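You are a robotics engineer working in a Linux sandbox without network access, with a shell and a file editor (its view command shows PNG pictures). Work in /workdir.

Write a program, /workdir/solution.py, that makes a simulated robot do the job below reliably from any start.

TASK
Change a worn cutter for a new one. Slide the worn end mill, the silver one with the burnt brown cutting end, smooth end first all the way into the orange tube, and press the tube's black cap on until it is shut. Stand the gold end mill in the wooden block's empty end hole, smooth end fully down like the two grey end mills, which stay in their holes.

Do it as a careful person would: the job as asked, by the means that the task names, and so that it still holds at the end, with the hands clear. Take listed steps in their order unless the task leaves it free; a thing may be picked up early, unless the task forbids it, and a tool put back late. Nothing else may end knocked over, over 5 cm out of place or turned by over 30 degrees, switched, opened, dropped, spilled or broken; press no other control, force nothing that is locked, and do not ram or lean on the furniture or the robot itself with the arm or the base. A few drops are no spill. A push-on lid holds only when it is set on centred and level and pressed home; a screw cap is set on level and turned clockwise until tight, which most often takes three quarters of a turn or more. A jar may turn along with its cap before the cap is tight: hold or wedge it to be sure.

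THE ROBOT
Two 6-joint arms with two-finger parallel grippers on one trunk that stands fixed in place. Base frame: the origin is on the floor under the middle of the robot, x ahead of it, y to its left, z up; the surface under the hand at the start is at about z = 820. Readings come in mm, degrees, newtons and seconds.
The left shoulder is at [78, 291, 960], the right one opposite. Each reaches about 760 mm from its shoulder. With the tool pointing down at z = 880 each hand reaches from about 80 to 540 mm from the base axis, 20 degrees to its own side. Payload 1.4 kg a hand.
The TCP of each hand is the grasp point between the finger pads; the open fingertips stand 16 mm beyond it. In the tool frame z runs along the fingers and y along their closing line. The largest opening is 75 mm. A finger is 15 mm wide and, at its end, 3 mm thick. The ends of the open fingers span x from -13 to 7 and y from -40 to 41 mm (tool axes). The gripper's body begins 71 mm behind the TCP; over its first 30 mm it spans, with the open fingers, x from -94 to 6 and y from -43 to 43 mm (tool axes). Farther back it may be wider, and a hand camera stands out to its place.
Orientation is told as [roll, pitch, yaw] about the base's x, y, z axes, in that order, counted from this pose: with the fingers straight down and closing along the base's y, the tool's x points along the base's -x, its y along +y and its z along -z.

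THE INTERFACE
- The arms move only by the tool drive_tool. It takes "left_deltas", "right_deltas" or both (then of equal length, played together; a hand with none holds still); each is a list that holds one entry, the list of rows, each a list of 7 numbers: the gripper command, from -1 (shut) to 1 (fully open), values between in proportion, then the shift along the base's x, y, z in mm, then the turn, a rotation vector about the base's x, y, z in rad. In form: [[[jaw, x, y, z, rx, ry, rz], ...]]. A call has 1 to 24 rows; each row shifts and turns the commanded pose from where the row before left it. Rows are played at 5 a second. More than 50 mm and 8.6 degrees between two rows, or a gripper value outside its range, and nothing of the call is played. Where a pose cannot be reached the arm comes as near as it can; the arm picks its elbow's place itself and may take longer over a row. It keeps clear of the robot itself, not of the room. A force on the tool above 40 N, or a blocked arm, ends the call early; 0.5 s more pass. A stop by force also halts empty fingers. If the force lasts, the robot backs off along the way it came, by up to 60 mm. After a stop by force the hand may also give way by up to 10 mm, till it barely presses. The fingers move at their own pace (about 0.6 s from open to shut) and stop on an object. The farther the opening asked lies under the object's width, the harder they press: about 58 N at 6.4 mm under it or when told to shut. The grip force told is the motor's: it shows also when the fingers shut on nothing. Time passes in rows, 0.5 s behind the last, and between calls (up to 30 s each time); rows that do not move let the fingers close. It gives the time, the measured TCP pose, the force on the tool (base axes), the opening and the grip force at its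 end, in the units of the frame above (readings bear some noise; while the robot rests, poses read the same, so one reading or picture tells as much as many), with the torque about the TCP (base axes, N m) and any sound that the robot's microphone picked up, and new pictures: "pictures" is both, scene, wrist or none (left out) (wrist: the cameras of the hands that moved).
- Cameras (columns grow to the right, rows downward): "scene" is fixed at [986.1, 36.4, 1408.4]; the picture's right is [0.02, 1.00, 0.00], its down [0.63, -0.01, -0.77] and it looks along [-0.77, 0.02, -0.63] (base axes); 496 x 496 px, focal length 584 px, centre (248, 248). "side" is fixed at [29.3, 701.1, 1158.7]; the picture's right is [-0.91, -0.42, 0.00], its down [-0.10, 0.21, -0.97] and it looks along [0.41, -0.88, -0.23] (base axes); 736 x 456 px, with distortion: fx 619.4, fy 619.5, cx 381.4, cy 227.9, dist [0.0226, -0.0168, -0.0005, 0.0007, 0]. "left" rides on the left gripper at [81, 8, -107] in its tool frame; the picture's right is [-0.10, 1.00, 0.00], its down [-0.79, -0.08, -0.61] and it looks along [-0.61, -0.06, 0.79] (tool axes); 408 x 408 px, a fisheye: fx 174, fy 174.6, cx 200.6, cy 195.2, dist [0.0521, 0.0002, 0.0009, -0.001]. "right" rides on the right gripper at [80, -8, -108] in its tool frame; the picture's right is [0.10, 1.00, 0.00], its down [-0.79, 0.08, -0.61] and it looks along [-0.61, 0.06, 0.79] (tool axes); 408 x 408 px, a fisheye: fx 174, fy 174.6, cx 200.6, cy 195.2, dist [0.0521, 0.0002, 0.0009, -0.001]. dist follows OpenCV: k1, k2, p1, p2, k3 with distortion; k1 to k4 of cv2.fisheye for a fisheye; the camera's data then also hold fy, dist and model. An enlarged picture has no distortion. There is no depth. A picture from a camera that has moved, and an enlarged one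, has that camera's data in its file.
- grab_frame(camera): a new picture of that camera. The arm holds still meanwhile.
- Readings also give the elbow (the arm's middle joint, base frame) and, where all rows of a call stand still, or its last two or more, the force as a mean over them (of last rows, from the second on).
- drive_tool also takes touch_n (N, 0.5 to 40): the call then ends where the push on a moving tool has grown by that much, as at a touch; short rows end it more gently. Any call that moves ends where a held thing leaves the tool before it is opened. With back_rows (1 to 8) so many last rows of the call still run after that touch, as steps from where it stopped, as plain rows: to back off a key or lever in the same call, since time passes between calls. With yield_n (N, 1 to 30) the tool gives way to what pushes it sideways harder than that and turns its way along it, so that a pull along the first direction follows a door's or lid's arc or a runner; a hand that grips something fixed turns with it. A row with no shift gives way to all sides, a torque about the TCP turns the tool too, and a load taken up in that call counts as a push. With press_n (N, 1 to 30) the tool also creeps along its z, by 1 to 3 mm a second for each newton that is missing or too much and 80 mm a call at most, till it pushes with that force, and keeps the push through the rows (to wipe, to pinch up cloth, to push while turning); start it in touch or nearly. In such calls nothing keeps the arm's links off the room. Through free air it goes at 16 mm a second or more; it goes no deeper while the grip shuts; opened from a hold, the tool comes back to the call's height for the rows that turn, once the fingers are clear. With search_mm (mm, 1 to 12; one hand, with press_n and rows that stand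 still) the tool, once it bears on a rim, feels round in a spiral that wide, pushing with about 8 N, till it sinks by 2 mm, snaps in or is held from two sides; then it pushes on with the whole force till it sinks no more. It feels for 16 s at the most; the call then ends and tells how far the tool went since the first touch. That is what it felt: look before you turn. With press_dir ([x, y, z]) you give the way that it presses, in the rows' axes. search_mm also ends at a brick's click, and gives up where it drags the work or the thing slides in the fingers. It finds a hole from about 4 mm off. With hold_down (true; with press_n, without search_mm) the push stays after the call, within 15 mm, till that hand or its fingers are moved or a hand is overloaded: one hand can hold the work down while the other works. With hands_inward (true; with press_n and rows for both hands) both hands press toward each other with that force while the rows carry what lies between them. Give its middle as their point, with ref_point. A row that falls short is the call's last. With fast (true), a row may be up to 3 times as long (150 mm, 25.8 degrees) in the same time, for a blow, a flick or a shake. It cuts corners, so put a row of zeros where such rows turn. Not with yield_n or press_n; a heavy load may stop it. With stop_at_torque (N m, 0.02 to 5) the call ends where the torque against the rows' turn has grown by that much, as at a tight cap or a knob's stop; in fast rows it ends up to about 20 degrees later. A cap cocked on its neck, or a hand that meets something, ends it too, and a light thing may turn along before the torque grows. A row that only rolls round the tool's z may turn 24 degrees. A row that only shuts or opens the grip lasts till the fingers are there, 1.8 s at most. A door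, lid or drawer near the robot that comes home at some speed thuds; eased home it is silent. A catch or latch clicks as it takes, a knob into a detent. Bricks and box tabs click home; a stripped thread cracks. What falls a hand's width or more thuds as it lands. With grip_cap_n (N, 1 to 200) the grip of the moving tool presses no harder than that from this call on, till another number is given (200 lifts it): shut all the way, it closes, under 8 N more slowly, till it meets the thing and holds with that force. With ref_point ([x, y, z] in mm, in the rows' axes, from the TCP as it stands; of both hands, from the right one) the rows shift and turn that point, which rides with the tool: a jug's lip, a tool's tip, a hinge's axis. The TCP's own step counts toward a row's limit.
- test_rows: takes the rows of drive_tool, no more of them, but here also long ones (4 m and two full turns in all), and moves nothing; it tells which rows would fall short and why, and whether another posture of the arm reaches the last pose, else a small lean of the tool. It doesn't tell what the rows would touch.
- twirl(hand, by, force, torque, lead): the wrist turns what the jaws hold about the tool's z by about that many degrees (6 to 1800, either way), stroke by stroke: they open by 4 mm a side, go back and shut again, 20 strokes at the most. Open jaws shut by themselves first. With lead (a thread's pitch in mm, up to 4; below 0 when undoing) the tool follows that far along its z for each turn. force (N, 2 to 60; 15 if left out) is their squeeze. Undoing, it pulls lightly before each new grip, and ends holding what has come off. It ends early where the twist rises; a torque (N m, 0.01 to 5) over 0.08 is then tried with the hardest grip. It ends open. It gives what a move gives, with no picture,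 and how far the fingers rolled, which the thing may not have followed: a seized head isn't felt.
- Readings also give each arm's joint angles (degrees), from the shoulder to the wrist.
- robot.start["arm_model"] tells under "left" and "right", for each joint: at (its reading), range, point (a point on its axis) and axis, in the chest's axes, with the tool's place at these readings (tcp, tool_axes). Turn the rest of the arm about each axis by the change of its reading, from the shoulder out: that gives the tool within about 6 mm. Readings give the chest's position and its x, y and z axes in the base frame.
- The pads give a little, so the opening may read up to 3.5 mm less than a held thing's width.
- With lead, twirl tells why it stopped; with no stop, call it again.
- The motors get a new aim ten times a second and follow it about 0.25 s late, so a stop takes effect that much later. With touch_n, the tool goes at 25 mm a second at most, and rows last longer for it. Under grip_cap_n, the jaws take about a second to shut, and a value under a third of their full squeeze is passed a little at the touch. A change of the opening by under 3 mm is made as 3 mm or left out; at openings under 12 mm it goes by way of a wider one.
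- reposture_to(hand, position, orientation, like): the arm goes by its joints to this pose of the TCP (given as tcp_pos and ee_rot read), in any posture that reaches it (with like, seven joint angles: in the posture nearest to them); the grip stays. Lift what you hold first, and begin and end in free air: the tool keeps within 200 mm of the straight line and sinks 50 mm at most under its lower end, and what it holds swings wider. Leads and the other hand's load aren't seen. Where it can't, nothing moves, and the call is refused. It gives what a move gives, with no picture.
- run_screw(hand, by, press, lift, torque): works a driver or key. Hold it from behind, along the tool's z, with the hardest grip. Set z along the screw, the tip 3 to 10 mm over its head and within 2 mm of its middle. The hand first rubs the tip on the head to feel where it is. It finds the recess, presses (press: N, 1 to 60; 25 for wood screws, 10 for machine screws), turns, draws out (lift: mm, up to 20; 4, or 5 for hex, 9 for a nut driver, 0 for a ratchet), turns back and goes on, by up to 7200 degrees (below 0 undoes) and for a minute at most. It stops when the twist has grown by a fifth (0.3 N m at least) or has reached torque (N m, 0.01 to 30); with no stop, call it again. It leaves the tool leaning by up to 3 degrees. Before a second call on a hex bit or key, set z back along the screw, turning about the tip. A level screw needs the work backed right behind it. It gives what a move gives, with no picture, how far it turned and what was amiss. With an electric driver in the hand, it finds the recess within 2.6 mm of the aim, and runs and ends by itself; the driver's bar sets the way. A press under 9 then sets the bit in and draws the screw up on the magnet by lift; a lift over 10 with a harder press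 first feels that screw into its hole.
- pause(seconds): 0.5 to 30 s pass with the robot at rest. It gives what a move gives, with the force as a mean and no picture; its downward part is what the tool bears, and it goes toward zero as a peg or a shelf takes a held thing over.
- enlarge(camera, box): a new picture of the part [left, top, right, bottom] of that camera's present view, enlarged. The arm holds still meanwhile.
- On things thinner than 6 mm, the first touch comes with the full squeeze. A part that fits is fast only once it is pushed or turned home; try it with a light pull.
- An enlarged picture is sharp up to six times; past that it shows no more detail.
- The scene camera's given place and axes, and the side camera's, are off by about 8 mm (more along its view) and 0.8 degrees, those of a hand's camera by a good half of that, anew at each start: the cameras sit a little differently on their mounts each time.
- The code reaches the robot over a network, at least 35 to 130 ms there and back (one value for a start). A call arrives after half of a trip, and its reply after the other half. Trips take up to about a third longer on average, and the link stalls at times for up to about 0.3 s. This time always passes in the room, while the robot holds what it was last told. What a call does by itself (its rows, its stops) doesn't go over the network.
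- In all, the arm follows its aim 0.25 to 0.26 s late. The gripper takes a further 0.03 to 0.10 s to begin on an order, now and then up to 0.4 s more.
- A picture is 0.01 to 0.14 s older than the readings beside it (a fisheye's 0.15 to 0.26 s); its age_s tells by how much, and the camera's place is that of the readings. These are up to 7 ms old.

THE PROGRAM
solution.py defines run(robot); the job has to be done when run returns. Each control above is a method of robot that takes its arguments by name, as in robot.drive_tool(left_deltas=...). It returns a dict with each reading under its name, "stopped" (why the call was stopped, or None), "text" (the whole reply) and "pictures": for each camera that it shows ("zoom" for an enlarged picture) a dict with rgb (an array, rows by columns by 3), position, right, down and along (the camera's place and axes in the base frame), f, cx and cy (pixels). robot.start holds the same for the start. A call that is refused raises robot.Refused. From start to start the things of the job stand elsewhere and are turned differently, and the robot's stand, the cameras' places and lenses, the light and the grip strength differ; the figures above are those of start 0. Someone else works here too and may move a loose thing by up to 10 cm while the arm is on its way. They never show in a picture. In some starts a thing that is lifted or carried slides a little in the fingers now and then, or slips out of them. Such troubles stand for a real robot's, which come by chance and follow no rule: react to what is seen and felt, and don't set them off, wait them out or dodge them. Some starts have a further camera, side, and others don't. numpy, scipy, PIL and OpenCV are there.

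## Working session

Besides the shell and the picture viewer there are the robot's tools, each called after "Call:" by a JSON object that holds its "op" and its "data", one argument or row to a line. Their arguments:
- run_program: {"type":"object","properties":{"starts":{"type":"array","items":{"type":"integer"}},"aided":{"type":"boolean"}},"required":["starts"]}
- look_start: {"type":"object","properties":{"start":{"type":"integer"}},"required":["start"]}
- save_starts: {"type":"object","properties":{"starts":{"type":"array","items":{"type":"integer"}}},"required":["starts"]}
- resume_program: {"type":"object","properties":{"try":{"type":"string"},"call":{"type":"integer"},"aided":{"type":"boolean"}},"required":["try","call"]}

Start 0 reads:
time_s: 0.0
left_tcp_pos: [295.0, 159.5, 1024.0]
left_ee_rot: [-0.2, -0.9, -0.1]
left_wrist_force: [0.6, -0.3, 0.9]
left_wrist_torque: [-0.01, -0.02, 0.04]
left_grip_width: 75.0
left_finger_force: 0.0
left_joint angles: [26.9, 8.8, 0.0, 84.9, 85.5, 90.3, 26.8]
left_elbow: [114.0, 273.0, 1221.0]
right_tcp_pos: [264.7, -71.0, 1023.3]
right_ee_rot: [-0.4, -0.5, 0.2]
right_wrist_force: [0.6, -0.7, -0.3]
right_wrist_torque: [0.01, -0.01, 0.01]
right_grip_width: 75.0
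right_finger_force: 0.0
right_joint angles: [43.0, 15.4, 0.0, 77.0, 87.4, 90.6, 42.7]
right_elbow: [126.1, -238.0, 1214.0]
chest position: [-0.1, 0.1, 960.0]
chest axes: [[1.0, -0.0002, 0.0], [0.0002, 1.0, 0.0], [0.0, 0.0, 1.0]]
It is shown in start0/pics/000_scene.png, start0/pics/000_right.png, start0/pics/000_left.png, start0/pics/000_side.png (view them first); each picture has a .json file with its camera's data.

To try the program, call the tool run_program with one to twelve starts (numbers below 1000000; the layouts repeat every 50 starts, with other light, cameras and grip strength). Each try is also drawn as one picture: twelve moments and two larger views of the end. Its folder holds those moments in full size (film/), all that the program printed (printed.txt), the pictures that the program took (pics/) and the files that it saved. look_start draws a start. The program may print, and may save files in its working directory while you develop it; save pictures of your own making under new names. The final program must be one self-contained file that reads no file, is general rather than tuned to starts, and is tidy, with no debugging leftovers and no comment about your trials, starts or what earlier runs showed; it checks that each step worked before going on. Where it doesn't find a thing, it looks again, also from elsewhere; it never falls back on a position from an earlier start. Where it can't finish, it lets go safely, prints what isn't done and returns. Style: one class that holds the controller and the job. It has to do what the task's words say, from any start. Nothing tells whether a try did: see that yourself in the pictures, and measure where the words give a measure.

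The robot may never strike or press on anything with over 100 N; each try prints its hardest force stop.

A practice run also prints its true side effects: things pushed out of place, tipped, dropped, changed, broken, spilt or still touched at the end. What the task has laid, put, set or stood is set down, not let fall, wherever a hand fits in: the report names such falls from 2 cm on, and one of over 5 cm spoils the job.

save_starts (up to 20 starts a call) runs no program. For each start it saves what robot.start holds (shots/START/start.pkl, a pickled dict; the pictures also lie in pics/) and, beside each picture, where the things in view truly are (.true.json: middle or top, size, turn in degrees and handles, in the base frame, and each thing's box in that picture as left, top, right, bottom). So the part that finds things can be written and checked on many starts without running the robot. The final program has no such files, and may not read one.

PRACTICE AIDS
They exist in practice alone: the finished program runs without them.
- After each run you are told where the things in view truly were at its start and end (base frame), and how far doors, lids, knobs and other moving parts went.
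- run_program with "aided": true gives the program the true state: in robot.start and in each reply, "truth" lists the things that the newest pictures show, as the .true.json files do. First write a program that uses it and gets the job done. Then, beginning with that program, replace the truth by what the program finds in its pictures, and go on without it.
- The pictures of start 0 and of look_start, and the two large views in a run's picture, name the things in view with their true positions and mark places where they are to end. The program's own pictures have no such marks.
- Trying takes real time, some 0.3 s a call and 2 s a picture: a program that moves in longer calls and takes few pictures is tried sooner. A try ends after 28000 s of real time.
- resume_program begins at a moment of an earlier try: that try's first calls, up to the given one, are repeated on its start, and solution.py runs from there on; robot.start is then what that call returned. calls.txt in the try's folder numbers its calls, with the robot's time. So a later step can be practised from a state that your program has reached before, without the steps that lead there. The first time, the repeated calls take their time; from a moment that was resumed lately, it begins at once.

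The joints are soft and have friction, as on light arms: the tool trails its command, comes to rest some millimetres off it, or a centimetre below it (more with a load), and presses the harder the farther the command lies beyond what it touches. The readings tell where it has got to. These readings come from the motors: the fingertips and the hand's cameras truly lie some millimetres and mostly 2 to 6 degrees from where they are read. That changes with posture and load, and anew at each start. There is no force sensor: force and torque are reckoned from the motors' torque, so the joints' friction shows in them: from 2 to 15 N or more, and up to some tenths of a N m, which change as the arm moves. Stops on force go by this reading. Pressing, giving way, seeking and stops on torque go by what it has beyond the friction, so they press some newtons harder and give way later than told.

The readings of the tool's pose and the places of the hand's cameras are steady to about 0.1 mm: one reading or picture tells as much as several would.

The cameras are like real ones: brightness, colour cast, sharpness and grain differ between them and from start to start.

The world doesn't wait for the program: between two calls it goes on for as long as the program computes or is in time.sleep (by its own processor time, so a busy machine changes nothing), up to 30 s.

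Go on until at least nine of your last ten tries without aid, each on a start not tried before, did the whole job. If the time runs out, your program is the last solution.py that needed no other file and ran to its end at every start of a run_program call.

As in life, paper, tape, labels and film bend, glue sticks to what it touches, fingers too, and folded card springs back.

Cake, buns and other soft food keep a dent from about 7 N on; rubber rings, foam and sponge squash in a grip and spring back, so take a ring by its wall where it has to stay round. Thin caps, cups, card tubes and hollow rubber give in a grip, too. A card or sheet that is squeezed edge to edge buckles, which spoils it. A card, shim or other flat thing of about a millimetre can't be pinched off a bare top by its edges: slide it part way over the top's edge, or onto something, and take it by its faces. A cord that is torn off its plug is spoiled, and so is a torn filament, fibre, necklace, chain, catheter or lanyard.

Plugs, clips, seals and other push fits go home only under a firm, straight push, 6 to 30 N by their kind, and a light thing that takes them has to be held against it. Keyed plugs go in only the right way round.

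```bash
cd /workdir; ls -laR . | head -50; cat start0/pics/*.json; nproc; free -g; python3 -c "import cv2, scipy, numpy; print(cv2.__version__, scipy.__version__, numpy.__version__)"; python3 --version
```

```text
.:
total 16
drwxr-xr-x  4 agent agent 4096 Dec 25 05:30 .
drwxr-xr-x 22 root  root  4096 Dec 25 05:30 ..
drwxr-xr-x  2 agent agent 4096 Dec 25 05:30 pics
drwxr-xr-x  3 agent agent 4096 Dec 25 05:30 start0

./pics:
total 8
drwxr-xr-x 2 agent agent 4096 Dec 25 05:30 .
drwxr-xr-x 4 agent agent 4096 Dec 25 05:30 ..

./start0:
total 12
drwxr-xr-x 3 agent agent 4096 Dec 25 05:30 .
drwxr-xr-x 4 agent agent 4096 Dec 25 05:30 ..
drwxr-xr-x 2 agent agent 4096 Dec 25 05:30 pics

./start0/pics:
total 1296
drwxr-xr-x 2 agent agent   4096 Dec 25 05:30 .
drwxr-xr-x 3 agent agent   4096 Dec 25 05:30 ..
-rw-r--r-- 1 agent agent    273 Jan  1  1970 000_left.json
-rw-r--r-- 1 agent agent 216923 Jan  1  1970 000_left.png
-rw-r--r-- 1 agent agent    271 Jan  1  1970 000_right.json
-rw-r--r-- 1 agent agent 211563 Jan  1  1970 000_right.png
-rw-r--r-- 1 agent agent    194 Jan  1  1970 000_scene.json
-rw-r--r-- 1 agent agent 367534 Jan  1  1970 000_scene.png
-rw-r--r-- 1 agent agent    275 Jan  1  1970 000_side.json
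-rw-r--r-- 1 agent agent 500444 Jan  1  1970 000_side.png
{"position": [212.0, 168.2, 1129.1], "right": [0.0988, 0.9951, -0.0008], "down": [0.7771, -0.0766, 0.6246], "along": [0.6215, -0.0623, -0.7809], "f": 174.0, "cx": 200.6, "cy": 195.2, "fy": 174.6, "dist": [0.0521, 0.0002, 0.0009, -0.001], "model": "fisheye", "age_s": 0.248}{"position": [184.2, -78.3, 1130.2], "right": [-0.1017, 0.9948, -0.0062], "down": [0.7815, 0.0837, 0.6182], "along": [0.6155, 0.0581, -0.786], "f": 174.0, "cx": 200.6, "cy": 195.2, "fy": 174.6, "dist": [0.0521, 0.0002, 0.0009, -0.001], "model": "fisheye", "age_s": 0.179}{"position": [986.1, 36.4, 1408.4], "right": [0.0207, 0.9998, 0.0], "down": [0.6319, -0.0131, -0.7749], "along": [-0.7747, 0.0161, -0.6321], "f": 583.6, "cx": 248.0, "cy": 248.0, "age_s": 0.047}{"position": [29.3, 701.1, 1158.7], "right": [-0.9086, -0.4176, 0.0], "down": [-0.0961, 0.2092, -0.9731], "along": [0.4064, -0.8842, -0.2302], "f": 619.4, "cx": 381.4, "cy": 227.9, "fy": 619.5, "dist": [0.0226, -0.0168, -0.0005, 0.0007, 0], "model": "radial", "age_s": 0.083}2
               total        used        free      shared  buff/cache   available
Mem:               3           0           3           0           0           3
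Swap:              0           0           0
4.12.0 1.16.1 2.3.5
Python 3.13.15
```

View /workdir/start0/pics/000_scene.png

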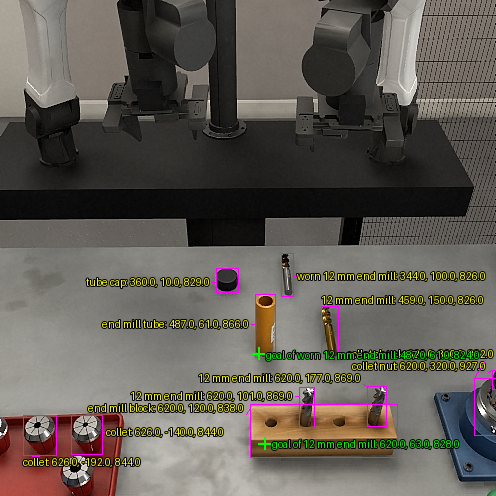

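View /workdir/start0/pics/000_right.png

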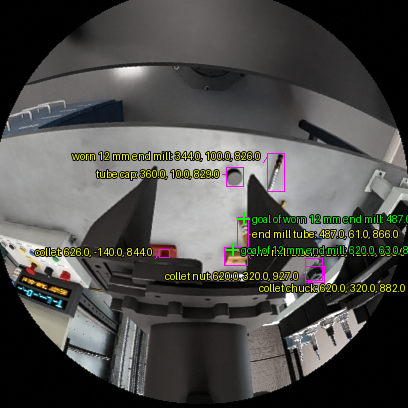

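View /workdir/start0/pics/000_left.png

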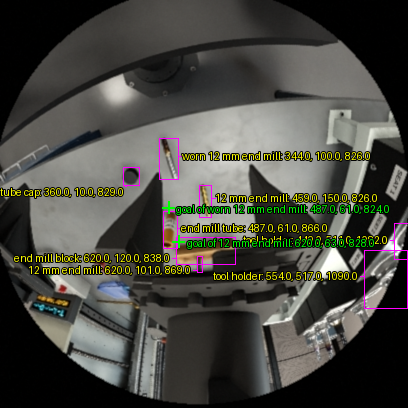

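View /workdir/start0/pics/000_side.png

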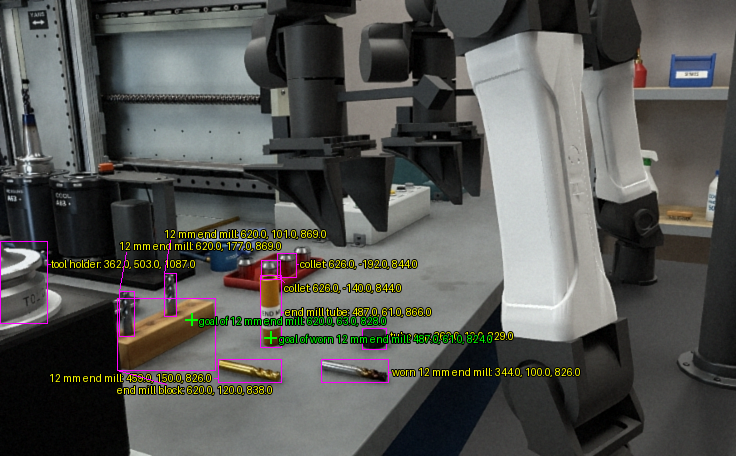

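Call:
{"op": "save_starts", "data": {
  "starts": [0,1,2,3,4,5,6,7,8,9,10,11,12,13,14,15,16,17,18,19]
}}

```text
shots/0: start.pkl, pics/000_scene.true.json, pics/000_right.true.json, pics/000_left.true.json, pics/000_side.true.json
shots/1: start.pkl, pics/000_scene.true.json, pics/000_right.true.json, pics/000_left.true.json, pics/000_side.true.json
shots/2: start.pkl, pics/000_scene.true.json, pics/000_right.true.json, pics/000_left.true.json, pics/000_side.true.json
shots/3: start.pkl, pics/000_scene.true.json, pics/000_right.true.json, pics/000_left.true.json, pics/000_side.true.json
shots/4: start.pkl, pics/000_scene.true.json, pics/000_right.true.json, pics/000_left.true.json, pics/000_side.true.json
shots/5: start.pkl, pics/000_scene.true.json, pics/000_right.true.json, pics/000_left.true.json, pics/000_side.true.json
shots/6: start.pkl, pics/000_scene.true.json, pics/000_right.true.json, pics/000_left.true.json, pics/000_side.true.json
shots/7: start.pkl, pics/000_scene.true.json, pics/000_right.true.json, pics/000_left.true.json, pics/000_side.true.json
shots/8: start.pkl, pics/000_scene.true.json, pics/000_right.true.json, pics/000_left.true.json, pics/000_side.true.json
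shots/9: start.pkl, pics/000_scene.true.json, pics/000_right.true.json, pics/000_left.true.json, pics/000_side.true.json
shots/10: start.pkl, pics/000_scene.true.json, pics/000_right.true.json, pics/000_left.true.json, pics/000_side.true.json
shots/11: start.pkl, pics/000_scene.true.json, pics/000_right.true.json, pics/000_left.true.json, pics/000_side.true.json
shots/12: start.pkl, pics/000_scene.true.json, pics/000_right.true.json, pics/000_left.true.json, pics/000_side.true.json
shots/13: start.pkl, pics/000_scene.true.json, pics/000_right.true.json, pics/000_left.true.json, pics/000_side.true.json
shots/14: start.pkl, pics/000_scene.true.json, pics/000_right.true.json, pics/000_left.true.json, pics/000_side.true.json
shots/15: start.pkl, pics/000_scene.true.json, pics/000_right.true.json, pics/000_left.true.json, pics/000_side.true.json
shots/16: start.pkl, pics/000_scene.true.json, pics/000_right.true.json, pics/000_left.true.json, pics/000_side.true.json
shots/17: start.pkl, pics/000_scene.true.json, pics/000_right.true.json, pics/000_left.true.json, pics/000_side.true.json
shots/18: start.pkl, pics/000_scene.true.json, pics/000_right.true.json, pics/000_left.true.json, pics/000_side.true.json
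shots/19: start.pkl, pics/000_scene.true.json, pics/000_right.true.json, pics/000_left.true.json, pics/000_side.true.json
```

```bash
cd /workdir; ls shots/0 shots/0/pics; cat shots/0/pics/000_scene.true.json; echo; python3 -c "
import pickle
d=pickle.load(open('shots/0/start.pkl','rb'))
for k,v in d.items():
    if k=='pictures':
        for c,p in v.items(): print(c,{a:(b if a!='rgb' else b.shape) for a,b in p.items()})
    else: print(k,':',v)
"
```

```text
shots/0:
pics
start.pkl

shots/0/pics:
000_left.json
000_left.png
000_left.true.json
000_right.json
000_right.png
000_right.true.json
000_scene.json
000_scene.png
000_scene.true.json
000_side.json
000_side.png
000_side.true.json
{"time_s": 0.0, "things": [{"name": "worn 12 mm end mill", "centre": [344.0, 100.0, 826.0], "size": [12.0, 12.0, 83.0], "yaw": -90.0, "tilt": 90, "foot_top_z": [818.0, 833.0], "box": [281, 253, 293, 296]}, {"name": "tube", "top": [487.0, 61.0, 824.0], "size": [14.0, 14.0], "yaw": -115.0}, {"name": "end mill tube", "centre": [487.0, 61.0, 866.0], "size": [24.0, 24.0, 92.0], "yaw": -115.0, "tilt": 0, "foot_top_z": [820.0, 912.0], "box": [255, 294, 275, 357]}, {"name": "12 mm end mill", "centre": [459.0, 150.0, 826.0], "size": [12.0, 12.0, 83.0], "yaw": -90.0, "tilt": 90, "foot_top_z": [820.0, 832.0], "box": [321, 306, 338, 357]}, {"name": "fourth block hole", "top": [620.0, 63.0, 828.0], "size": [14.0, 14.0], "yaw": -90.0}, {"name": "tube cap", "centre": [360.0, 10.0, 829.0], "size": [32.0, 32.0, 18.0], "yaw": -90.0, "tilt": 0, "foot_top_z": [820.0, 838.0], "box": [216, 268, 238, 292]}, {"name": "tool holder", "centre": [362.0, 503.0, 1087.0], "size": [63.0, 63.0, 159.0], "yaw": -90.0, "tilt": 0, "foot_top_z": [1008.0, 1167.0]}, {"name": "12 mm end mill", "centre": [620.0, 177.0, 869.0], "size":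 [12.0, 12.0, 83.0], "yaw": -90.0, "tilt": 0, "foot_top_z": [828.0, 911.0], "box": [367, 386, 386, 426]}, {"name": "12 mm end mill", "centre": [620.0, 101.0, 869.0], "size": [12.0, 12.0, 83.0], "yaw": -50.0, "tilt": 0, "foot_top_z": [828.0, 911.0], "box": [299, 387, 314, 427]}, {"name": "collet nut", "centre": [620.0, 320.0, 927.0], "size": [50.0, 50.0, 22.0], "yaw": -90.0, "tilt": 0, "foot_top_z": [916.0, 938.0], "box": [492, 370, 496, 389]}, {"name": "tool holder", "centre": [449.0, 511.0, 1082.0], "size": [63.0, 63.0, 148.0], "yaw": -90.0, "tilt": 0, "foot_top_z": [1008.0, 1156.0]}, {"name": "end mill block", "centre": [620.0, 120.0, 838.0], "size": [160.0, 44.0, 36.0], "yaw": -90.0, "tilt": 0, "foot_top_z": [820.0, 856.0], "box": [250, 404, 397, 457]}, {"name": "collet chuck", "centre": [620.0, 320.0, 882.0], "size": [63.0, 63.0, 98.0], "yaw": -90.0, "tilt": 0, "foot_top_z": [833.0, 931.0], "box": [474, 378, 496, 435]}, {"name": "collet", "centre": [626.0, -140.0, 844.0], "size": [33.0, 31.0, 40.0], "yaw": -90.0, "tilt": 0, "foot_top_z": [824.0, 864.0], "box": [71, 415, 102, 454]}, {"name": "collet", "centre": [626.0, -192.0, 844.0], "size": [33.0, 31.0, 40.0], "yaw": -90.0, "tilt": 0, "foot_top_z": [824.0, 864.0], "box": [23, 415, 56, 455]}, {"name": "tool holder", "centre": [554.0, 517.0, 1090.0], "size": [63.0, 63.0, 164.0], "yaw": -90.0, "tilt": 0, "foot_top_z": [1008.0, 1172.0]}]}
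stopped : None
text : time_s: 0.0
left_tcp_pos: [295.0, 159.5, 1024.0]
left_ee_rot: [-0.2, -0.9, -0.1]
left_wrist_force: [0.6, -0.3, 0.9]
left_wrist_torque: [-0.01, -0.02, 0.04]
left_grip_width: 75.0
left_finger_force: 0.0
left_joint angles: [26.9, 8.8, 0.0, 84.9, 85.5, 90.3, 26.8]
left_elbow: [114.0, 273.0, 1221.0]
right_tcp_pos: [264.7, -71.0, 1023.3]
right_ee_rot: [-0.4, -0.5, 0.2]
right_wrist_force: [0.6, -0.7, -0.3]
right_wrist_torque: [0.01, -0.01, 0.01]
right_grip_width: 75.0
right_finger_force: 0.0
right_joint angles: [43.0, 15.4, 0.0, 77.0, 87.4, 90.6, 42.7]
right_elbow: [126.1, -238.0, 1214.0]
chest position: [-0.1, 0.1, 960.0]
chest axes: [[1.0, -0.0002, 0.0], [0.0002, 1.0, 0.0], [0.0, 0.0, 1.0]]
time_s : 0.0
left_tcp_pos : [295.0, 159.5, 1024.0]
left_ee_rot : [-0.2, -0.9, -0.1]
left_wrist_force : [0.6, -0.3, 0.9]
left_wrist_torque : [-0.01, -0.02, 0.04]
left_grip_width : 75.0
left_finger_force : 0.0
left_joint angles : [26.9, 8.8, 0.0, 84.9, 85.5, 90.3, 26.8]
left_elbow : [114.0, 273.0, 1221.0]
right_tcp_pos : [264.7, -71.0, 1023.3]
right_ee_rot : [-0.4, -0.5, 0.2]
right_wrist_force : [0.6, -0.7, -0.3]
right_wrist_torque : [0.01, -0.01, 0.01]
right_grip_width : 75.0
right_finger_force : 0.0
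right_joint angles : [43.0, 15.4, 0.0, 77.0, 87.4, 90.6, 42.7]
right_elbow : [126.1, -238.0, 1214.0]
chest position : [-0.1, 0.1, 960.0]
chest axes : [[1.0, -0.0002, 0.0], [0.0002, 1.0, 0.0], [0.0, 0.0, 1.0]]
scene {'position': array([ 986.1,   36.4, 1408.4]), 'right': array([0.0207, 0.9998, 0.    ]), 'down': array([ 0.6319, -0.0131, -0.7749]), 'along': array([-0.7747,  0.0161, -0.6321]), 'f': 583.6, 'cx': 248.0, 'cy': 248.0, 'age_s': 0.047, 'rgb': (496, 496, 3)}
right {'position': array([ 184.2,  -78.3, 1130.2]), 'right': array([-0.1017,  0.9948, -0.0062]), 'down': array([0.7815, 0.0837, 0.6182]), 'along': array([ 0.6155,  0.0581, -0.786 ]), 'f': 174.0, 'cx': 200.6, 'cy': 195.2, 'fy': 174.6, 'dist': array([ 0.0521,  0.0002,  0.0009, -0.001 ]), 'model': 'fisheye', 'age_s': 0.179, 'rgb': (408, 408, 3)}
left {'position': array([ 212. ,  168.2, 1129.1]), 'right': array([ 9.880e-02,  9.951e-01, -8.000e-04]), 'down': array([ 0.7771, -0.0766,  0.6246]), 'along': array([ 0.6215, -0.0623, -0.7809]), 'f': 174.0, 'cx': 200.6, 'cy': 195.2, 'fy': 174.6, 'dist': array([ 0.0521,  0.0002,  0.0009, -0.001 ]), 'model': 'fisheye', 'age_s': 0.248, 'rgb': (408, 408, 3)}
side {'position': array([  29.3,  701.1, 1158.7]), 'right': array([-0.9086, -0.4176,  0.    ]), 'down': array([-0.0961,  0.2092, -0.9731]), 'along': array([ 0.4064, -0.8842, -0.2302]), 'f': 619.4, 'cx': 381.4, 'cy': 227.9, 'fy': 619.5, 'dist': array([ 0.0226, -0.0168, -0.0005,  0.0007,  0.    ]), 'model': 'radial', 'age_s': 0.083, 'rgb': (456, 736, 3)}
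arm_model : {'left': {'at': [26.87, 8.77, 0.0, 84.88, 85.45, 90.28, 26.77], 'range': [[-148.0, 173.0], [-88.0, 118.0], [0.0, 0.0], [2.0, 175.0], [-88.0, 88.0], [2.0, 178.0], [-118.0, 118.0]], 'point': [[60.0, 300.0, -40.9], [77.8, 290.9, 0.0], [77.8, 290.9, 0.0], [113.7, 272.7, 260.9], [335.2, 160.5, 305.2], [371.5, 142.1, 231.9], [336.8, 159.9, 195.9]], 'axis': [[0.0, 0.0, -1.0], [0.452, 0.892, 0.0], [0.0, 0.0, 0.0], [0.452, 0.892, 0.0], [0.452, 0.892, 0.0], [0.8919, -0.452, 0.0157], [-0.0162, 0.0028, 0.9999]], 'slides': [False, False, False, False, False, False, False], 'tcp': [295.0, 159.6, 64.2], 'tool_axes': [[-0.9999, 0.0018, -0.0162], [0.0018, 1.0, -0.0028], [0.0162, -0.0028, -0.9999]]}, 'right': {'at': [42.95, 15.44, 0.0, 77.01, 87.42, 90.59, 42.74], 'range': [[-148.0, 173.0], [-88.0, 118.0], [0.0, 0.0], [2.0, 175.0], [-88.0, 88.0], [2.0, 178.0], [-118.0, 118.0]], 'point': [[60.0, -300.0, -40.9], [74.6, -286.4, 0.0], [74.6, -286.4, 0.0], [126.1, -238.5, 254.5], [307.1, -69.9, 303.9], [336.2, -42.9, 230.0], [307.5, -70.1, 194.6]], 'axis': [[0.0, 0.0, 1.0], [-0.6814, 0.7319, 0.0], [0.0, 0.0, 0.0], [-0.6814, 0.7319, 0.0], [-0.6814, 0.7319, 0.0], [-0.7319, -0.6814, -0.0022], [0.0087, -0.0061, -0.9999]], 'slides': [False, False, False, False, False, False, False], 'tcp': [264.7, -71.0, 63.3], 'tool_axes': [[-1.0, -0.0038, -0.0086], [-0.0037, 1.0, -0.0062], [0.0087, -0.0061, -0.9999]]}}
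```

Call:
{"op": "save_starts", "data": {
  "starts": [20,21,22,23,24,25,26,27,28,29]
}}

```text
shots/20: start.pkl, pics/000_scene.true.json, pics/000_right.true.json, pics/000_left.true.json, pics/000_side.true.json
shots/21: start.pkl, pics/000_scene.true.json, pics/000_right.true.json, pics/000_left.true.json, pics/000_side.true.json
shots/22: start.pkl, pics/000_scene.true.json, pics/000_right.true.json, pics/000_left.true.json, pics/000_side.true.json
shots/23: start.pkl, pics/000_scene.true.json, pics/000_right.true.json, pics/000_left.true.json, pics/000_side.true.json
shots/24: start.pkl, pics/000_scene.true.json, pics/000_right.true.json, pics/000_left.true.json, pics/000_side.true.json
shots/25: start.pkl, pics/000_scene.true.json, pics/000_right.true.json, pics/000_left.true.json, pics/000_side.true.json
shots/26: start.pkl, pics/000_scene.true.json, pics/000_right.true.json, pics/000_left.true.json, pics/000_side.true.json
shots/27: start.pkl, pics/000_scene.true.json, pics/000_right.true.json, pics/000_left.true.json, pics/000_side.true.json
shots/28: start.pkl, pics/000_scene.true.json, pics/000_right.true.json, pics/000_left.true.json, pics/000_side.true.json
shots/29: start.pkl, pics/000_scene.true.json, pics/000_right.true.json, pics/000_left.true.json, pics/000_side.true.json
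```

```bash
cd /workdir; cat > summ.py <<'E'
import json,glob,pickle,sys,numpy as np
for s in range(50):
    try: d=pickle.load(open(f'shots/{s}/start.pkl','rb'))
    except: continue
    th={}
    for f in glob.glob(f'shots/{s}/pics/*.true.json'):
        for t in json.load(open(f))['things']:
            th[(t['name'],tuple(t.get('centre',t.get('top'))))]=t
    print('==',s,list(d['pictures']),d['left_tcp_pos'],d['right_tcp_pos'],d['chest position'],d['pictures']['scene']['position'],d['pictures']['scene']['f'])
    o=[]
    for (n,c),t in sorted(th.items()):
        if any(k in n for k in('mill','tube','hole')): o.append(f"{n}{[int(x) for x in c]} y{t['yaw']:.0f} t{t.get('tilt')}")
    print('   ','; '.join(o))
E
python3 summ.py
python3 -c "
from PIL import Image
for k in range(2):
    W=Image.new('RGB',(496*4,496*3))
    for i in range(12):
        W.paste(Image.open(f'shots/{i+12*k}/pics/000_scene.png'),(496*(i%4),496*(i//4)))
    W.save(f'm{k}.png')
"
```

```text
== 0 ['scene', 'right', 'left', 'side'] [295.0, 159.5, 1024.0] [264.7, -71.0, 1023.3] [-0.1, 0.1, 960.0] [ 986.1   36.4 1408.4] 583.6
    12 mm end mill[459, 150, 826] y-90 t90; 12 mm end mill[620, 101, 869] y-50 t0; 12 mm end mill[620, 177, 869] y-90 t0; end mill block[620, 120, 838] y-90 t0; end mill tube[487, 61, 866] y-115 t0; fourth block hole[620, 63, 828] y-90 tNone; tube[487, 61, 824] y-115 tNone; tube cap[360, 10, 829] y-90 t0; worn 12 mm end mill[344, 100, 826] y-90 t90
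== 1 ['scene', 'right', 'left', 'side'] [260.4, 78.5, 1025.2] [299.9, -143.6, 1023.7] [0.0, -0.0, 960.0] [ 813.1  105.4 1573.5] 573.5
    12 mm end mill[459, 50, 826] y-90 t90; 12 mm end mill[620, 1, 869] y-50 t0; 12 mm end mill[620, 77, 869] y-90 t0; end mill block[620, 20, 838] y-90 t0; end mill tube[481, -77, 866] y-151 t0; fourth block hole[620, -37, 828] y-90 tNone; tube[481, -77, 824] y-151 tNone; tube cap[360, -90, 829] y-90 t0; worn 12 mm end mill[343, 0, 826] y-90 t90
== 2 ['scene', 'right', 'left', 'side'] [301.9, 144.0, 1023.3] [261.2, -77.8, 1023.7] [-0.0, -0.0, 960.0] [1057.6  294.7 1368.1] 608.3
    12 mm end mill[559, 150, 826] y-90 t90; 12 mm end mill[720, 101, 869] y-50 t0; 12 mm end mill[720, 177, 869] y-90 t0; end mill tube[499, -51, 866] y-172 t0; fourth block hole[720, 63, 828] y-90 tNone; tube[499, -51, 824] y-172 tNone; tube cap[460, 10, 829] y-90 t0; worn 12 mm end mill[444, 100, 826] y-90 t90
== 3 ['scene', 'right', 'left', 'side'] [297.5, 153.1, 1023.4] [293.5, -156.7, 1023.0] [0.1, 0.1, 960.0] [ 802.3  -80.5 1600.5] 550.2
    12 mm end mill[459, 150, 826] y-90 t90; 12 mm end mill[620, 101, 869] y-50 t0; 12 mm end mill[620, 177, 869] y-90 t0; end mill block[620, 120, 838] y-90 t0; end mill tube[398, -117, 866] y-130 t0; fourth block hole[620, 63, 828] y-90 tNone; tube[398, -117, 824] y-130 tNone; tube cap[360, 10, 829] y-90 t0; worn 12 mm end mill[344, 100, 826] y-90 t90
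== 4 ['scene', 'right', 'left', 'side'] [276.8, 443.0, 1020.7] [298.9, -143.6, 1023.2] [0.1, 0.1, 960.1] [ 592.1  627.9 1630. ] 601.4
    12 mm end mill[559, 100, 826] y-90 t90; end mill tube[472, -153, 866] y-133 t0; fourth block hole[720, 13, 828] y-90 tNone; tube[472, -153, 824] y-133 tNone; tube cap[460, -40, 829] y-90 t0; worn 12 mm end mill[444, 50, 826] y-90 t90
== 5 ['scene', 'right', 'left', 'side'] [270.0, 450.5, 1020.2] [282.9, -174.8, 1022.8] [-0.0, -0.1, 960.1] [ 135.9  546.4 1606.8] 473.5
    12 mm end mill[559, 100, 826] y-90 t90; end mill tube[450, -104, 866] y-123 t0; fourth block hole[720, 13, 828] y-90 tNone; tube[450, -104, 824] y-123 tNone; tube cap[460, -40, 829] y-90 t0; worn 12 mm end mill[444, 50, 826] y-90 t90
== 6 ['scene', 'right', 'left', 'side'] [260.1, 462.2, 1021.2] [260.9, -82.6, 1023.4] [-0.1, -0.1, 960.0] [ 863.3  810.4 1882.1] 653.2
    12 mm end mill[559, 100, 826] y-90 t90; end mill tube[520, -34, 866] y55 t0; fourth block hole[720, 13, 828] y-90 tNone; tube[520, -34, 824] y55 tNone; tube cap[460, -40, 829] y-90 t0; worn 12 mm end mill[444, 50, 826] y-90 t90
== 7 ['scene', 'right', 'left', 'side'] [251.7, 102.9, 1023.9] [298.9, -145.3, 1023.5] [0.2, -0.1, 960.1] [ 942.3  -13.9 1524.4] 569.6
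    12 mm end mill[509, 100, 826] y-90 t90; 12 mm end mill[670, 51, 869] y-50 t0; 12 mm end mill[670, 127, 869] y-90 t0; end mill tube[501, 8, 866] y86 t0; fourth block hole[670, 13, 828] y-90 tNone; tube[501, 8, 824] y86 tNone; tube cap[410, -40, 829] y-90 t0; worn 12 mm end mill[394, 50, 826] y-90 t90
== 8 ['scene', 'right', 'left', 'side'] [300.0, 145.8, 1023.6] [297.3, -149.8, 1023.6] [-0.0, -0.1, 959.9] [ 921.5  221.1 1495.2] 561.2
    12 mm end mill[509, 100, 826] y-90 t90; 12 mm end mill[670, 51, 869] y-50 t0; 12 mm end mill[670, 127, 869] y-90 t0; end mill block[670, 70, 838] y-90 t0; end mill tube[409, -94, 866] y73 t0; fourth block hole[670, 13, 828] y-90 tNone; tube[409, -94, 824] y73 tNone; tube cap[410, -40, 829] y-90 t0; worn 12 mm end mill[394, 50, 826] y-90 t90
== 9 ['scene', 'right', 'left', 'side'] [254.5, 101.8, 1023.0] [248.1, -111.9, 1023.7] [-0.0, 0.2, 959.8] [ 982.1  288.1 1384.1] 636.7
    12 mm end mill[508, 100, 826] y-90 t90; 12 mm end mill[670, 127, 869] y-90 t0; end mill tube[549, 25, 866] y135 t0; fourth block hole[670, 13, 828] y-90 tNone; tube[549, 25, 824] y135 tNone; tube cap[410, -40, 829] y-90 t0; worn 12 mm end mill[394, 50, 826] y-90 t90
== 10 ['scene', 'right', 'left', 'side'] [269.0, 450.0, 1025.4] [252.0, -103.5, 1023.8] [0.0, 0.0, 960.0] [1098.2  148.1 1431.6] 606.2
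    12 mm end mill[508, 100, 826] y-90 t90; end mill tube[403, -98, 866] y93 t0; fourth block hole[670, 13, 828] y-90 tNone; tube[403, -98, 824] y93 tNone; tube cap[410, -40, 829] y-90 t0; worn 12 mm end mill[394, 50, 826] y-90 t90
== 11 ['scene', 'right', 'left', 'side'] [261.9, 79.4, 1023.5] [300.1, -152.6, 1026.3] [-0.0, 0.0, 960.2] [ 964.4  173.  1509.1] 570.0
    12 mm end mill[559, 50, 826] y-90 t90; end mill tube[461, -131, 866] y-93 t0; fourth block hole[720, -37, 828] y-90 tNone; tube[461, -131, 824] y-93 tNone; tube cap[460, -90, 829] y-90 t0; worn 12 mm end mill[443, 0, 826] y-90 t90
== 12 ['scene', 'right', 'left', 'side'] [277.3, 440.8, 1021.9] [288.6, -169.1, 1023.4] [0.0, -0.1, 960.0] [ 925.   361.1 1633.7] 666.9
    12 mm end mill[559, 100, 826] y-90 t90; end mill tube[468, -163, 866] y69 t0; fourth block hole[720, 13, 828] y-90 tNone; tube[468, -163, 824] y69 tNone; tube cap[460, -40, 829] y-90 t0; worn 12 mm end mill[444, 50, 826] y-90 t90
== 13 ['scene', 'right', 'left', 'side'] [291.7, 162.1, 1023.7] [259.7, -81.7, 1023.7] [-0.1, -0.0, 960.0] [ 891.2  211.8 1545.9] 588.6
    12 mm end mill[509, 100, 826] y-90 t90; 12 mm end mill[670, 51, 869] y-50 t0; 12 mm end mill[670, 127, 869] y-90 t0; end mill block[670, 70, 838] y-90 t0; end mill tube[419, 8, 866] y25 t0; fourth block hole[670, 13, 828] y-90 tNone; tube[419, 8, 824] y25 tNone; tube cap[410, -40, 829] y-90 t0; worn 12 mm end mill[394, 50, 826] y-90 t90
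== 14 ['scene', 'right', 'left', 'side'] [301.1, 142.3, 1023.6] [249.6, -112.8, 1023.0] [0.1, -0.1, 960.0] [ 774.2  261.6 1573.7] 680.7
    12 mm end mill[459, 50, 826] y-90 t90; 12 mm end mill[620, 1, 869] y-50 t0; 12 mm end mill[620, 77, 869] y-90 t0; end mill block[620, 20, 838] y-90 t0; end mill tube[477, -17, 866] y21 t0; fourth block hole[620, -37, 828] y-90 tNone; tube[477, -17, 824] y21 tNone; tube cap[360, -90, 829] y-90 t0; worn 12 mm end mill[343, 0, 826] y-90 t90
== 15 ['scene', 'right', 'left', 'side'] [297.8, 147.4, 1023.9] [262.7, -73.1, 1022.2] [-0.0, -0.0, 960.0] [ 752.3  241.7 1603.3] 588.3
    12 mm end mill[459, 150, 826] y-90 t90; 12 mm end mill[620, 101, 869] y-50 t0; 12 mm end mill[620, 177, 869] y-90 t0; end mill block[620, 120, 838] y-90 t0; end mill tube[430, 3, 866] y74 t0; fourth block hole[620, 63, 828] y-90 tNone; tube[430, 3, 824] y74 tNone; tube cap[360, 10, 829] y-90 t0; worn 12 mm end mill[344, 100, 826] y-90 t90
== 16 ['scene', 'right', 'left', 'side'] [258.9, 90.7, 1018.6] [299.9, -147.2, 1023.4] [-0.0, -0.2, 959.9] [ 834.7  133.3 1552.1] 558.2
    12 mm end mill[459, 100, 826] y-90 t90; 12 mm end mill[620, 51, 869] y-50 t0; 12 mm end mill[620, 127, 869] y-90 t0; end mill block[620, 70, 838] y-90 t0; end mill tube[427, -185, 866] y89 t0; fourth block hole[620, 13, 828] y-90 tNone; tube[427, -185, 824] y89 tNone; tube cap[360, -40, 829] y-90 t0; worn 12 mm end mill[344, 50, 826] y-90 t90
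== 17 ['scene', 'right', 'left', 'side'] [292.1, 162.1, 1023.3] [253.9, -102.3, 1022.9] [0.1, 0.0, 960.2] [ 969.2  161.3 1415. ] 590.8
    12 mm end mill[459, 100, 826] y-90 t90; 12 mm end mill[620, 51, 869] y-50 t0; 12 mm end mill[620, 127, 869] y-90 t0; end mill block[620, 70, 838] y-90 t0; end mill tube[467, 48, 866] y-165 t0; fourth block hole[620, 13, 828] y-90 tNone; tube[467, 48, 824] y-165 tNone; tube cap[360, -40, 829] y-90 t0; worn 12 mm end mill[344, 50, 826] y-90 t90
== 18 ['scene', 'right', 'left', 'side'] [293.4, 162.5, 1023.0] [256.0, -95.4, 1023.6] [-0.0, 0.1, 959.8] [ 166.  -568.3 1368.9] 681.4
    12 mm end mill[508, 100, 826] y-90 t90; 12 mm end mill[670, 51, 869] y-50 t0; 12 mm end mill[670, 127, 869] y-90 t0; end mill block[670, 70, 838] y-90 t0; end mill tube[499, -24, 866] y178 t0; fourth block hole[670, 13, 828] y-90 tNone; tube[499, -24, 824] y178 tNone; tube cap[410, -40, 829] y-90 t0; worn 12 mm end mill[394, 50, 826] y-90 t90
== 19 ['scene', 'right', 'left', 'side'] [258.7, 84.9, 1023.7] [277.2, -183.5, 1023.1] [0.1, -0.2, 960.0] [1024.1  -86.9 1424.4] 577.3
    12 mm end mill[509, 50, 826] y-90 t90; 12 mm end mill[670, 1, 869] y-50 t0; 12 mm end mill[670, 77, 869] y-90 t0; end mill tube[458, -174, 866] y130 t0; fourth block hole[670, -37, 828] y-90 tNone; tube[458, -174, 824] y130 tNone; tube cap[410, -90, 829] y-90 t0; worn 12 mm end mill[393, 0, 826] y-90 t90
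== 20 ['scene', 'right', 'left', 'side'] [286.3, 170.7, 1023.3] [264.9, -58.6, 1022.4] [0.1, 0.0, 960.3] [1039.2  123.4 1399. ] 567.0
    12 mm end mill[509, 150, 826] y-90 t90; 12 mm end mill[670, 101, 869] y-50 t0; 12 mm end mill[670, 177, 869] y-90 t0; end mill block[670, 120, 838] y-90 t0; end mill tube[400, 63, 866] y-32 t0; fourth block hole[670, 63, 828] y-90 tNone; tube[400, 63, 824] y-32 tNone; tube cap[410, 10, 829] y-90 t0; worn 12 mm end mill[394, 100, 826] y-90 t90
== 21 ['scene', 'right', 'left', 'side'] [286.8, 174.1, 1023.0] [248.8, -111.5, 1022.5] [-0.2, 0.1, 960.1] [ 187.3 -548.5 1386.3] 581.3
    12 mm end mill[559, 150, 826] y-90 t90; end mill tube[434, -65, 866] y51 t0; fourth block hole[720, 63, 828] y-90 tNone; tube[434, -65, 824] y51 tNone; tube cap[460, 10, 829] y-90 t0; worn 12 mm end mill[444, 100, 826] y-90 t90
== 22 ['scene', 'right', 'left', 'side'] [287.8, 168.3, 1023.5] [250.3, -111.0, 1023.6] [-0.1, -0.2, 959.9] [ 956.6  365.3 1449.4] 658.0
    12 mm end mill[559, 100, 826] y-90 t90; end mill tube[545, 29, 866] y62 t0; fourth block hole[720, 13, 828] y-90 tNone; tube[545, 29, 824] y62 tNone; tube cap[460, -40, 829] y-90 t0; worn 12 mm end mill[444, 50, 826] y-90 t90
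== 23 ['scene', 'right', 'left', 'side'] [298.0, 146.0, 1023.6] [251.0, -109.1, 1022.7] [0.2, -0.1, 959.9] [1056.8  252.9 1853.4] 681.4
    12 mm end mill[509, 100, 826] y-90 t90; 12 mm end mill[670, 51, 869] y-50 t0; 12 mm end mill[670, 127, 869] y-90 t0; end mill block[670, 70, 838] y-90 t0; end mill tube[402, 10, 866] y169 t0; fourth block hole[670, 13, 828] y-90 tNone; tube[402, 10, 824] y169 tNone; tube cap[410, -40, 829] y-90 t0; worn 12 mm end mill[394, 50, 826] y-90 t90
== 24 ['scene', 'right', 'left', 'side'] [252.9, 102.6, 1023.9] [296.4, -160.5, 1026.4] [0.0, -0.0, 960.0] [ 863.2  330.7 1477.2] 630.9
    12 mm end mill[509, 100, 826] y-90 t90; 12 mm end mill[670, 51, 869] y-50 t0; 12 mm end mill[670, 127, 869] y-90 t0; end mill tube[480, -97, 866] y-82 t0; fourth block hole[670, 13, 828] y-90 tNone; tube[480, -97, 824] y-82 tNone; tube cap[410, -40, 829] y-90 t0; worn 12 mm end mill[394, 50, 826] y-90 t90
== 25 ['scene', 'right', 'left', 'side'] [279.1, 185.3, 1023.0] [264.4, -63.9, 1023.3] [-0.1, 0.0, 960.1] [ 996.1   96.8 1459.4] 551.7
    12 mm end mill[509, 150, 826] y-90 t90; 12 mm end mill[670, 101, 869] y-50 t0; 12 mm end mill[670, 177, 869] y-90 t0; end mill block[670, 120, 838] y-90 t0; end mill tube[380, 66, 866] y-86 t0; fourth block hole[670, 63, 828] y-90 tNone; tube[380, 66, 824] y-86 tNone; tube cap[410, 10, 829] y-90 t0; worn 12 mm end mill[394, 100, 826] y-90 t90
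== 26 ['scene', 'right', 'left', 'side'] [250.4, 112.0, 1022.4] [254.8, -98.2, 1023.5] [-0.0, -0.1, 959.9] [ 907.1   88.4 1590.4] 595.0
    12 mm end mill[558, 100, 826] y-90 t90; end mill tube[564, -56, 866] y152 t0; fourth block hole[720, 13, 828] y-90 tNone; tube[564, -56, 824] y152 tNone; tube cap[460, -40, 829] y-90 t0; worn 12 mm end mill[444, 50, 826] y-90 t90
== 27 ['scene', 'right', 'left', 'side'] [260.2, 77.7, 1024.5] [288.1, -166.8, 1023.7] [0.1, 0.1, 960.0] [ 981.6   20.  1416.1] 580.5
    12 mm end mill[459, 100, 826] y-90 t90; 12 mm end mill[620, 51, 869] y-50 t0; 12 mm end mill[620, 127, 869] y-90 t0; end mill block[620, 70, 838] y-90 t0; end mill tube[416, -130, 866] y-109 t0; fourth block hole[620, 13, 828] y-90 tNone; tube[416, -130, 824] y-109 tNone; tube cap[360, -40, 829] y-90 t0; worn 12 mm end mill[344, 50, 826] y-90 t90
== 28 ['scene', 'right', 'left', 'side'] [212.2, 495.7, 1021.5] [291.3, -161.7, 1023.5] [0.2, -0.2, 960.0] [ 897.7  -83.4 1535.4] 574.8
    12 mm end mill[459, 100, 826] y-90 t90; 12 mm end mill[620, 51, 869] y-50 t0; end mill block[620, 70, 838] y-90 t0; end mill tube[442, -104, 866] y-84 t0; fourth block hole[620, 13, 828] y-90 tNone; tube[442, -104, 824] y-84 tNone; tube cap[360, -40, 829] y-90 t0; worn 12 mm end mill[344, 50, 826] y-90 t90
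== 29 ['scene', 'right', 'left', 'side'] [259.2, 88.0, 1023.7] [256.4, -95.5, 1023.0] [-0.2, 0.1, 960.1] [ 827.7  105.  1572.4] 550.3
    12 mm end mill[459, 100, 826] y-90 t90; 12 mm end mill[620, 51, 869] y-50 t0; 12 mm end mill[620, 127, 869] y-90 t0; end mill block[620, 70, 838] y-90 t0; end mill tube[471, -21, 866] y-113 t0; fourth block hole[620, 13, 828] y-90 tNone; tube[471, -21, 824] y-113 tNone; tube cap[360, -40, 829] y-90 t0; worn 12 mm end mill[344, 50, 826] y-90 t90
```

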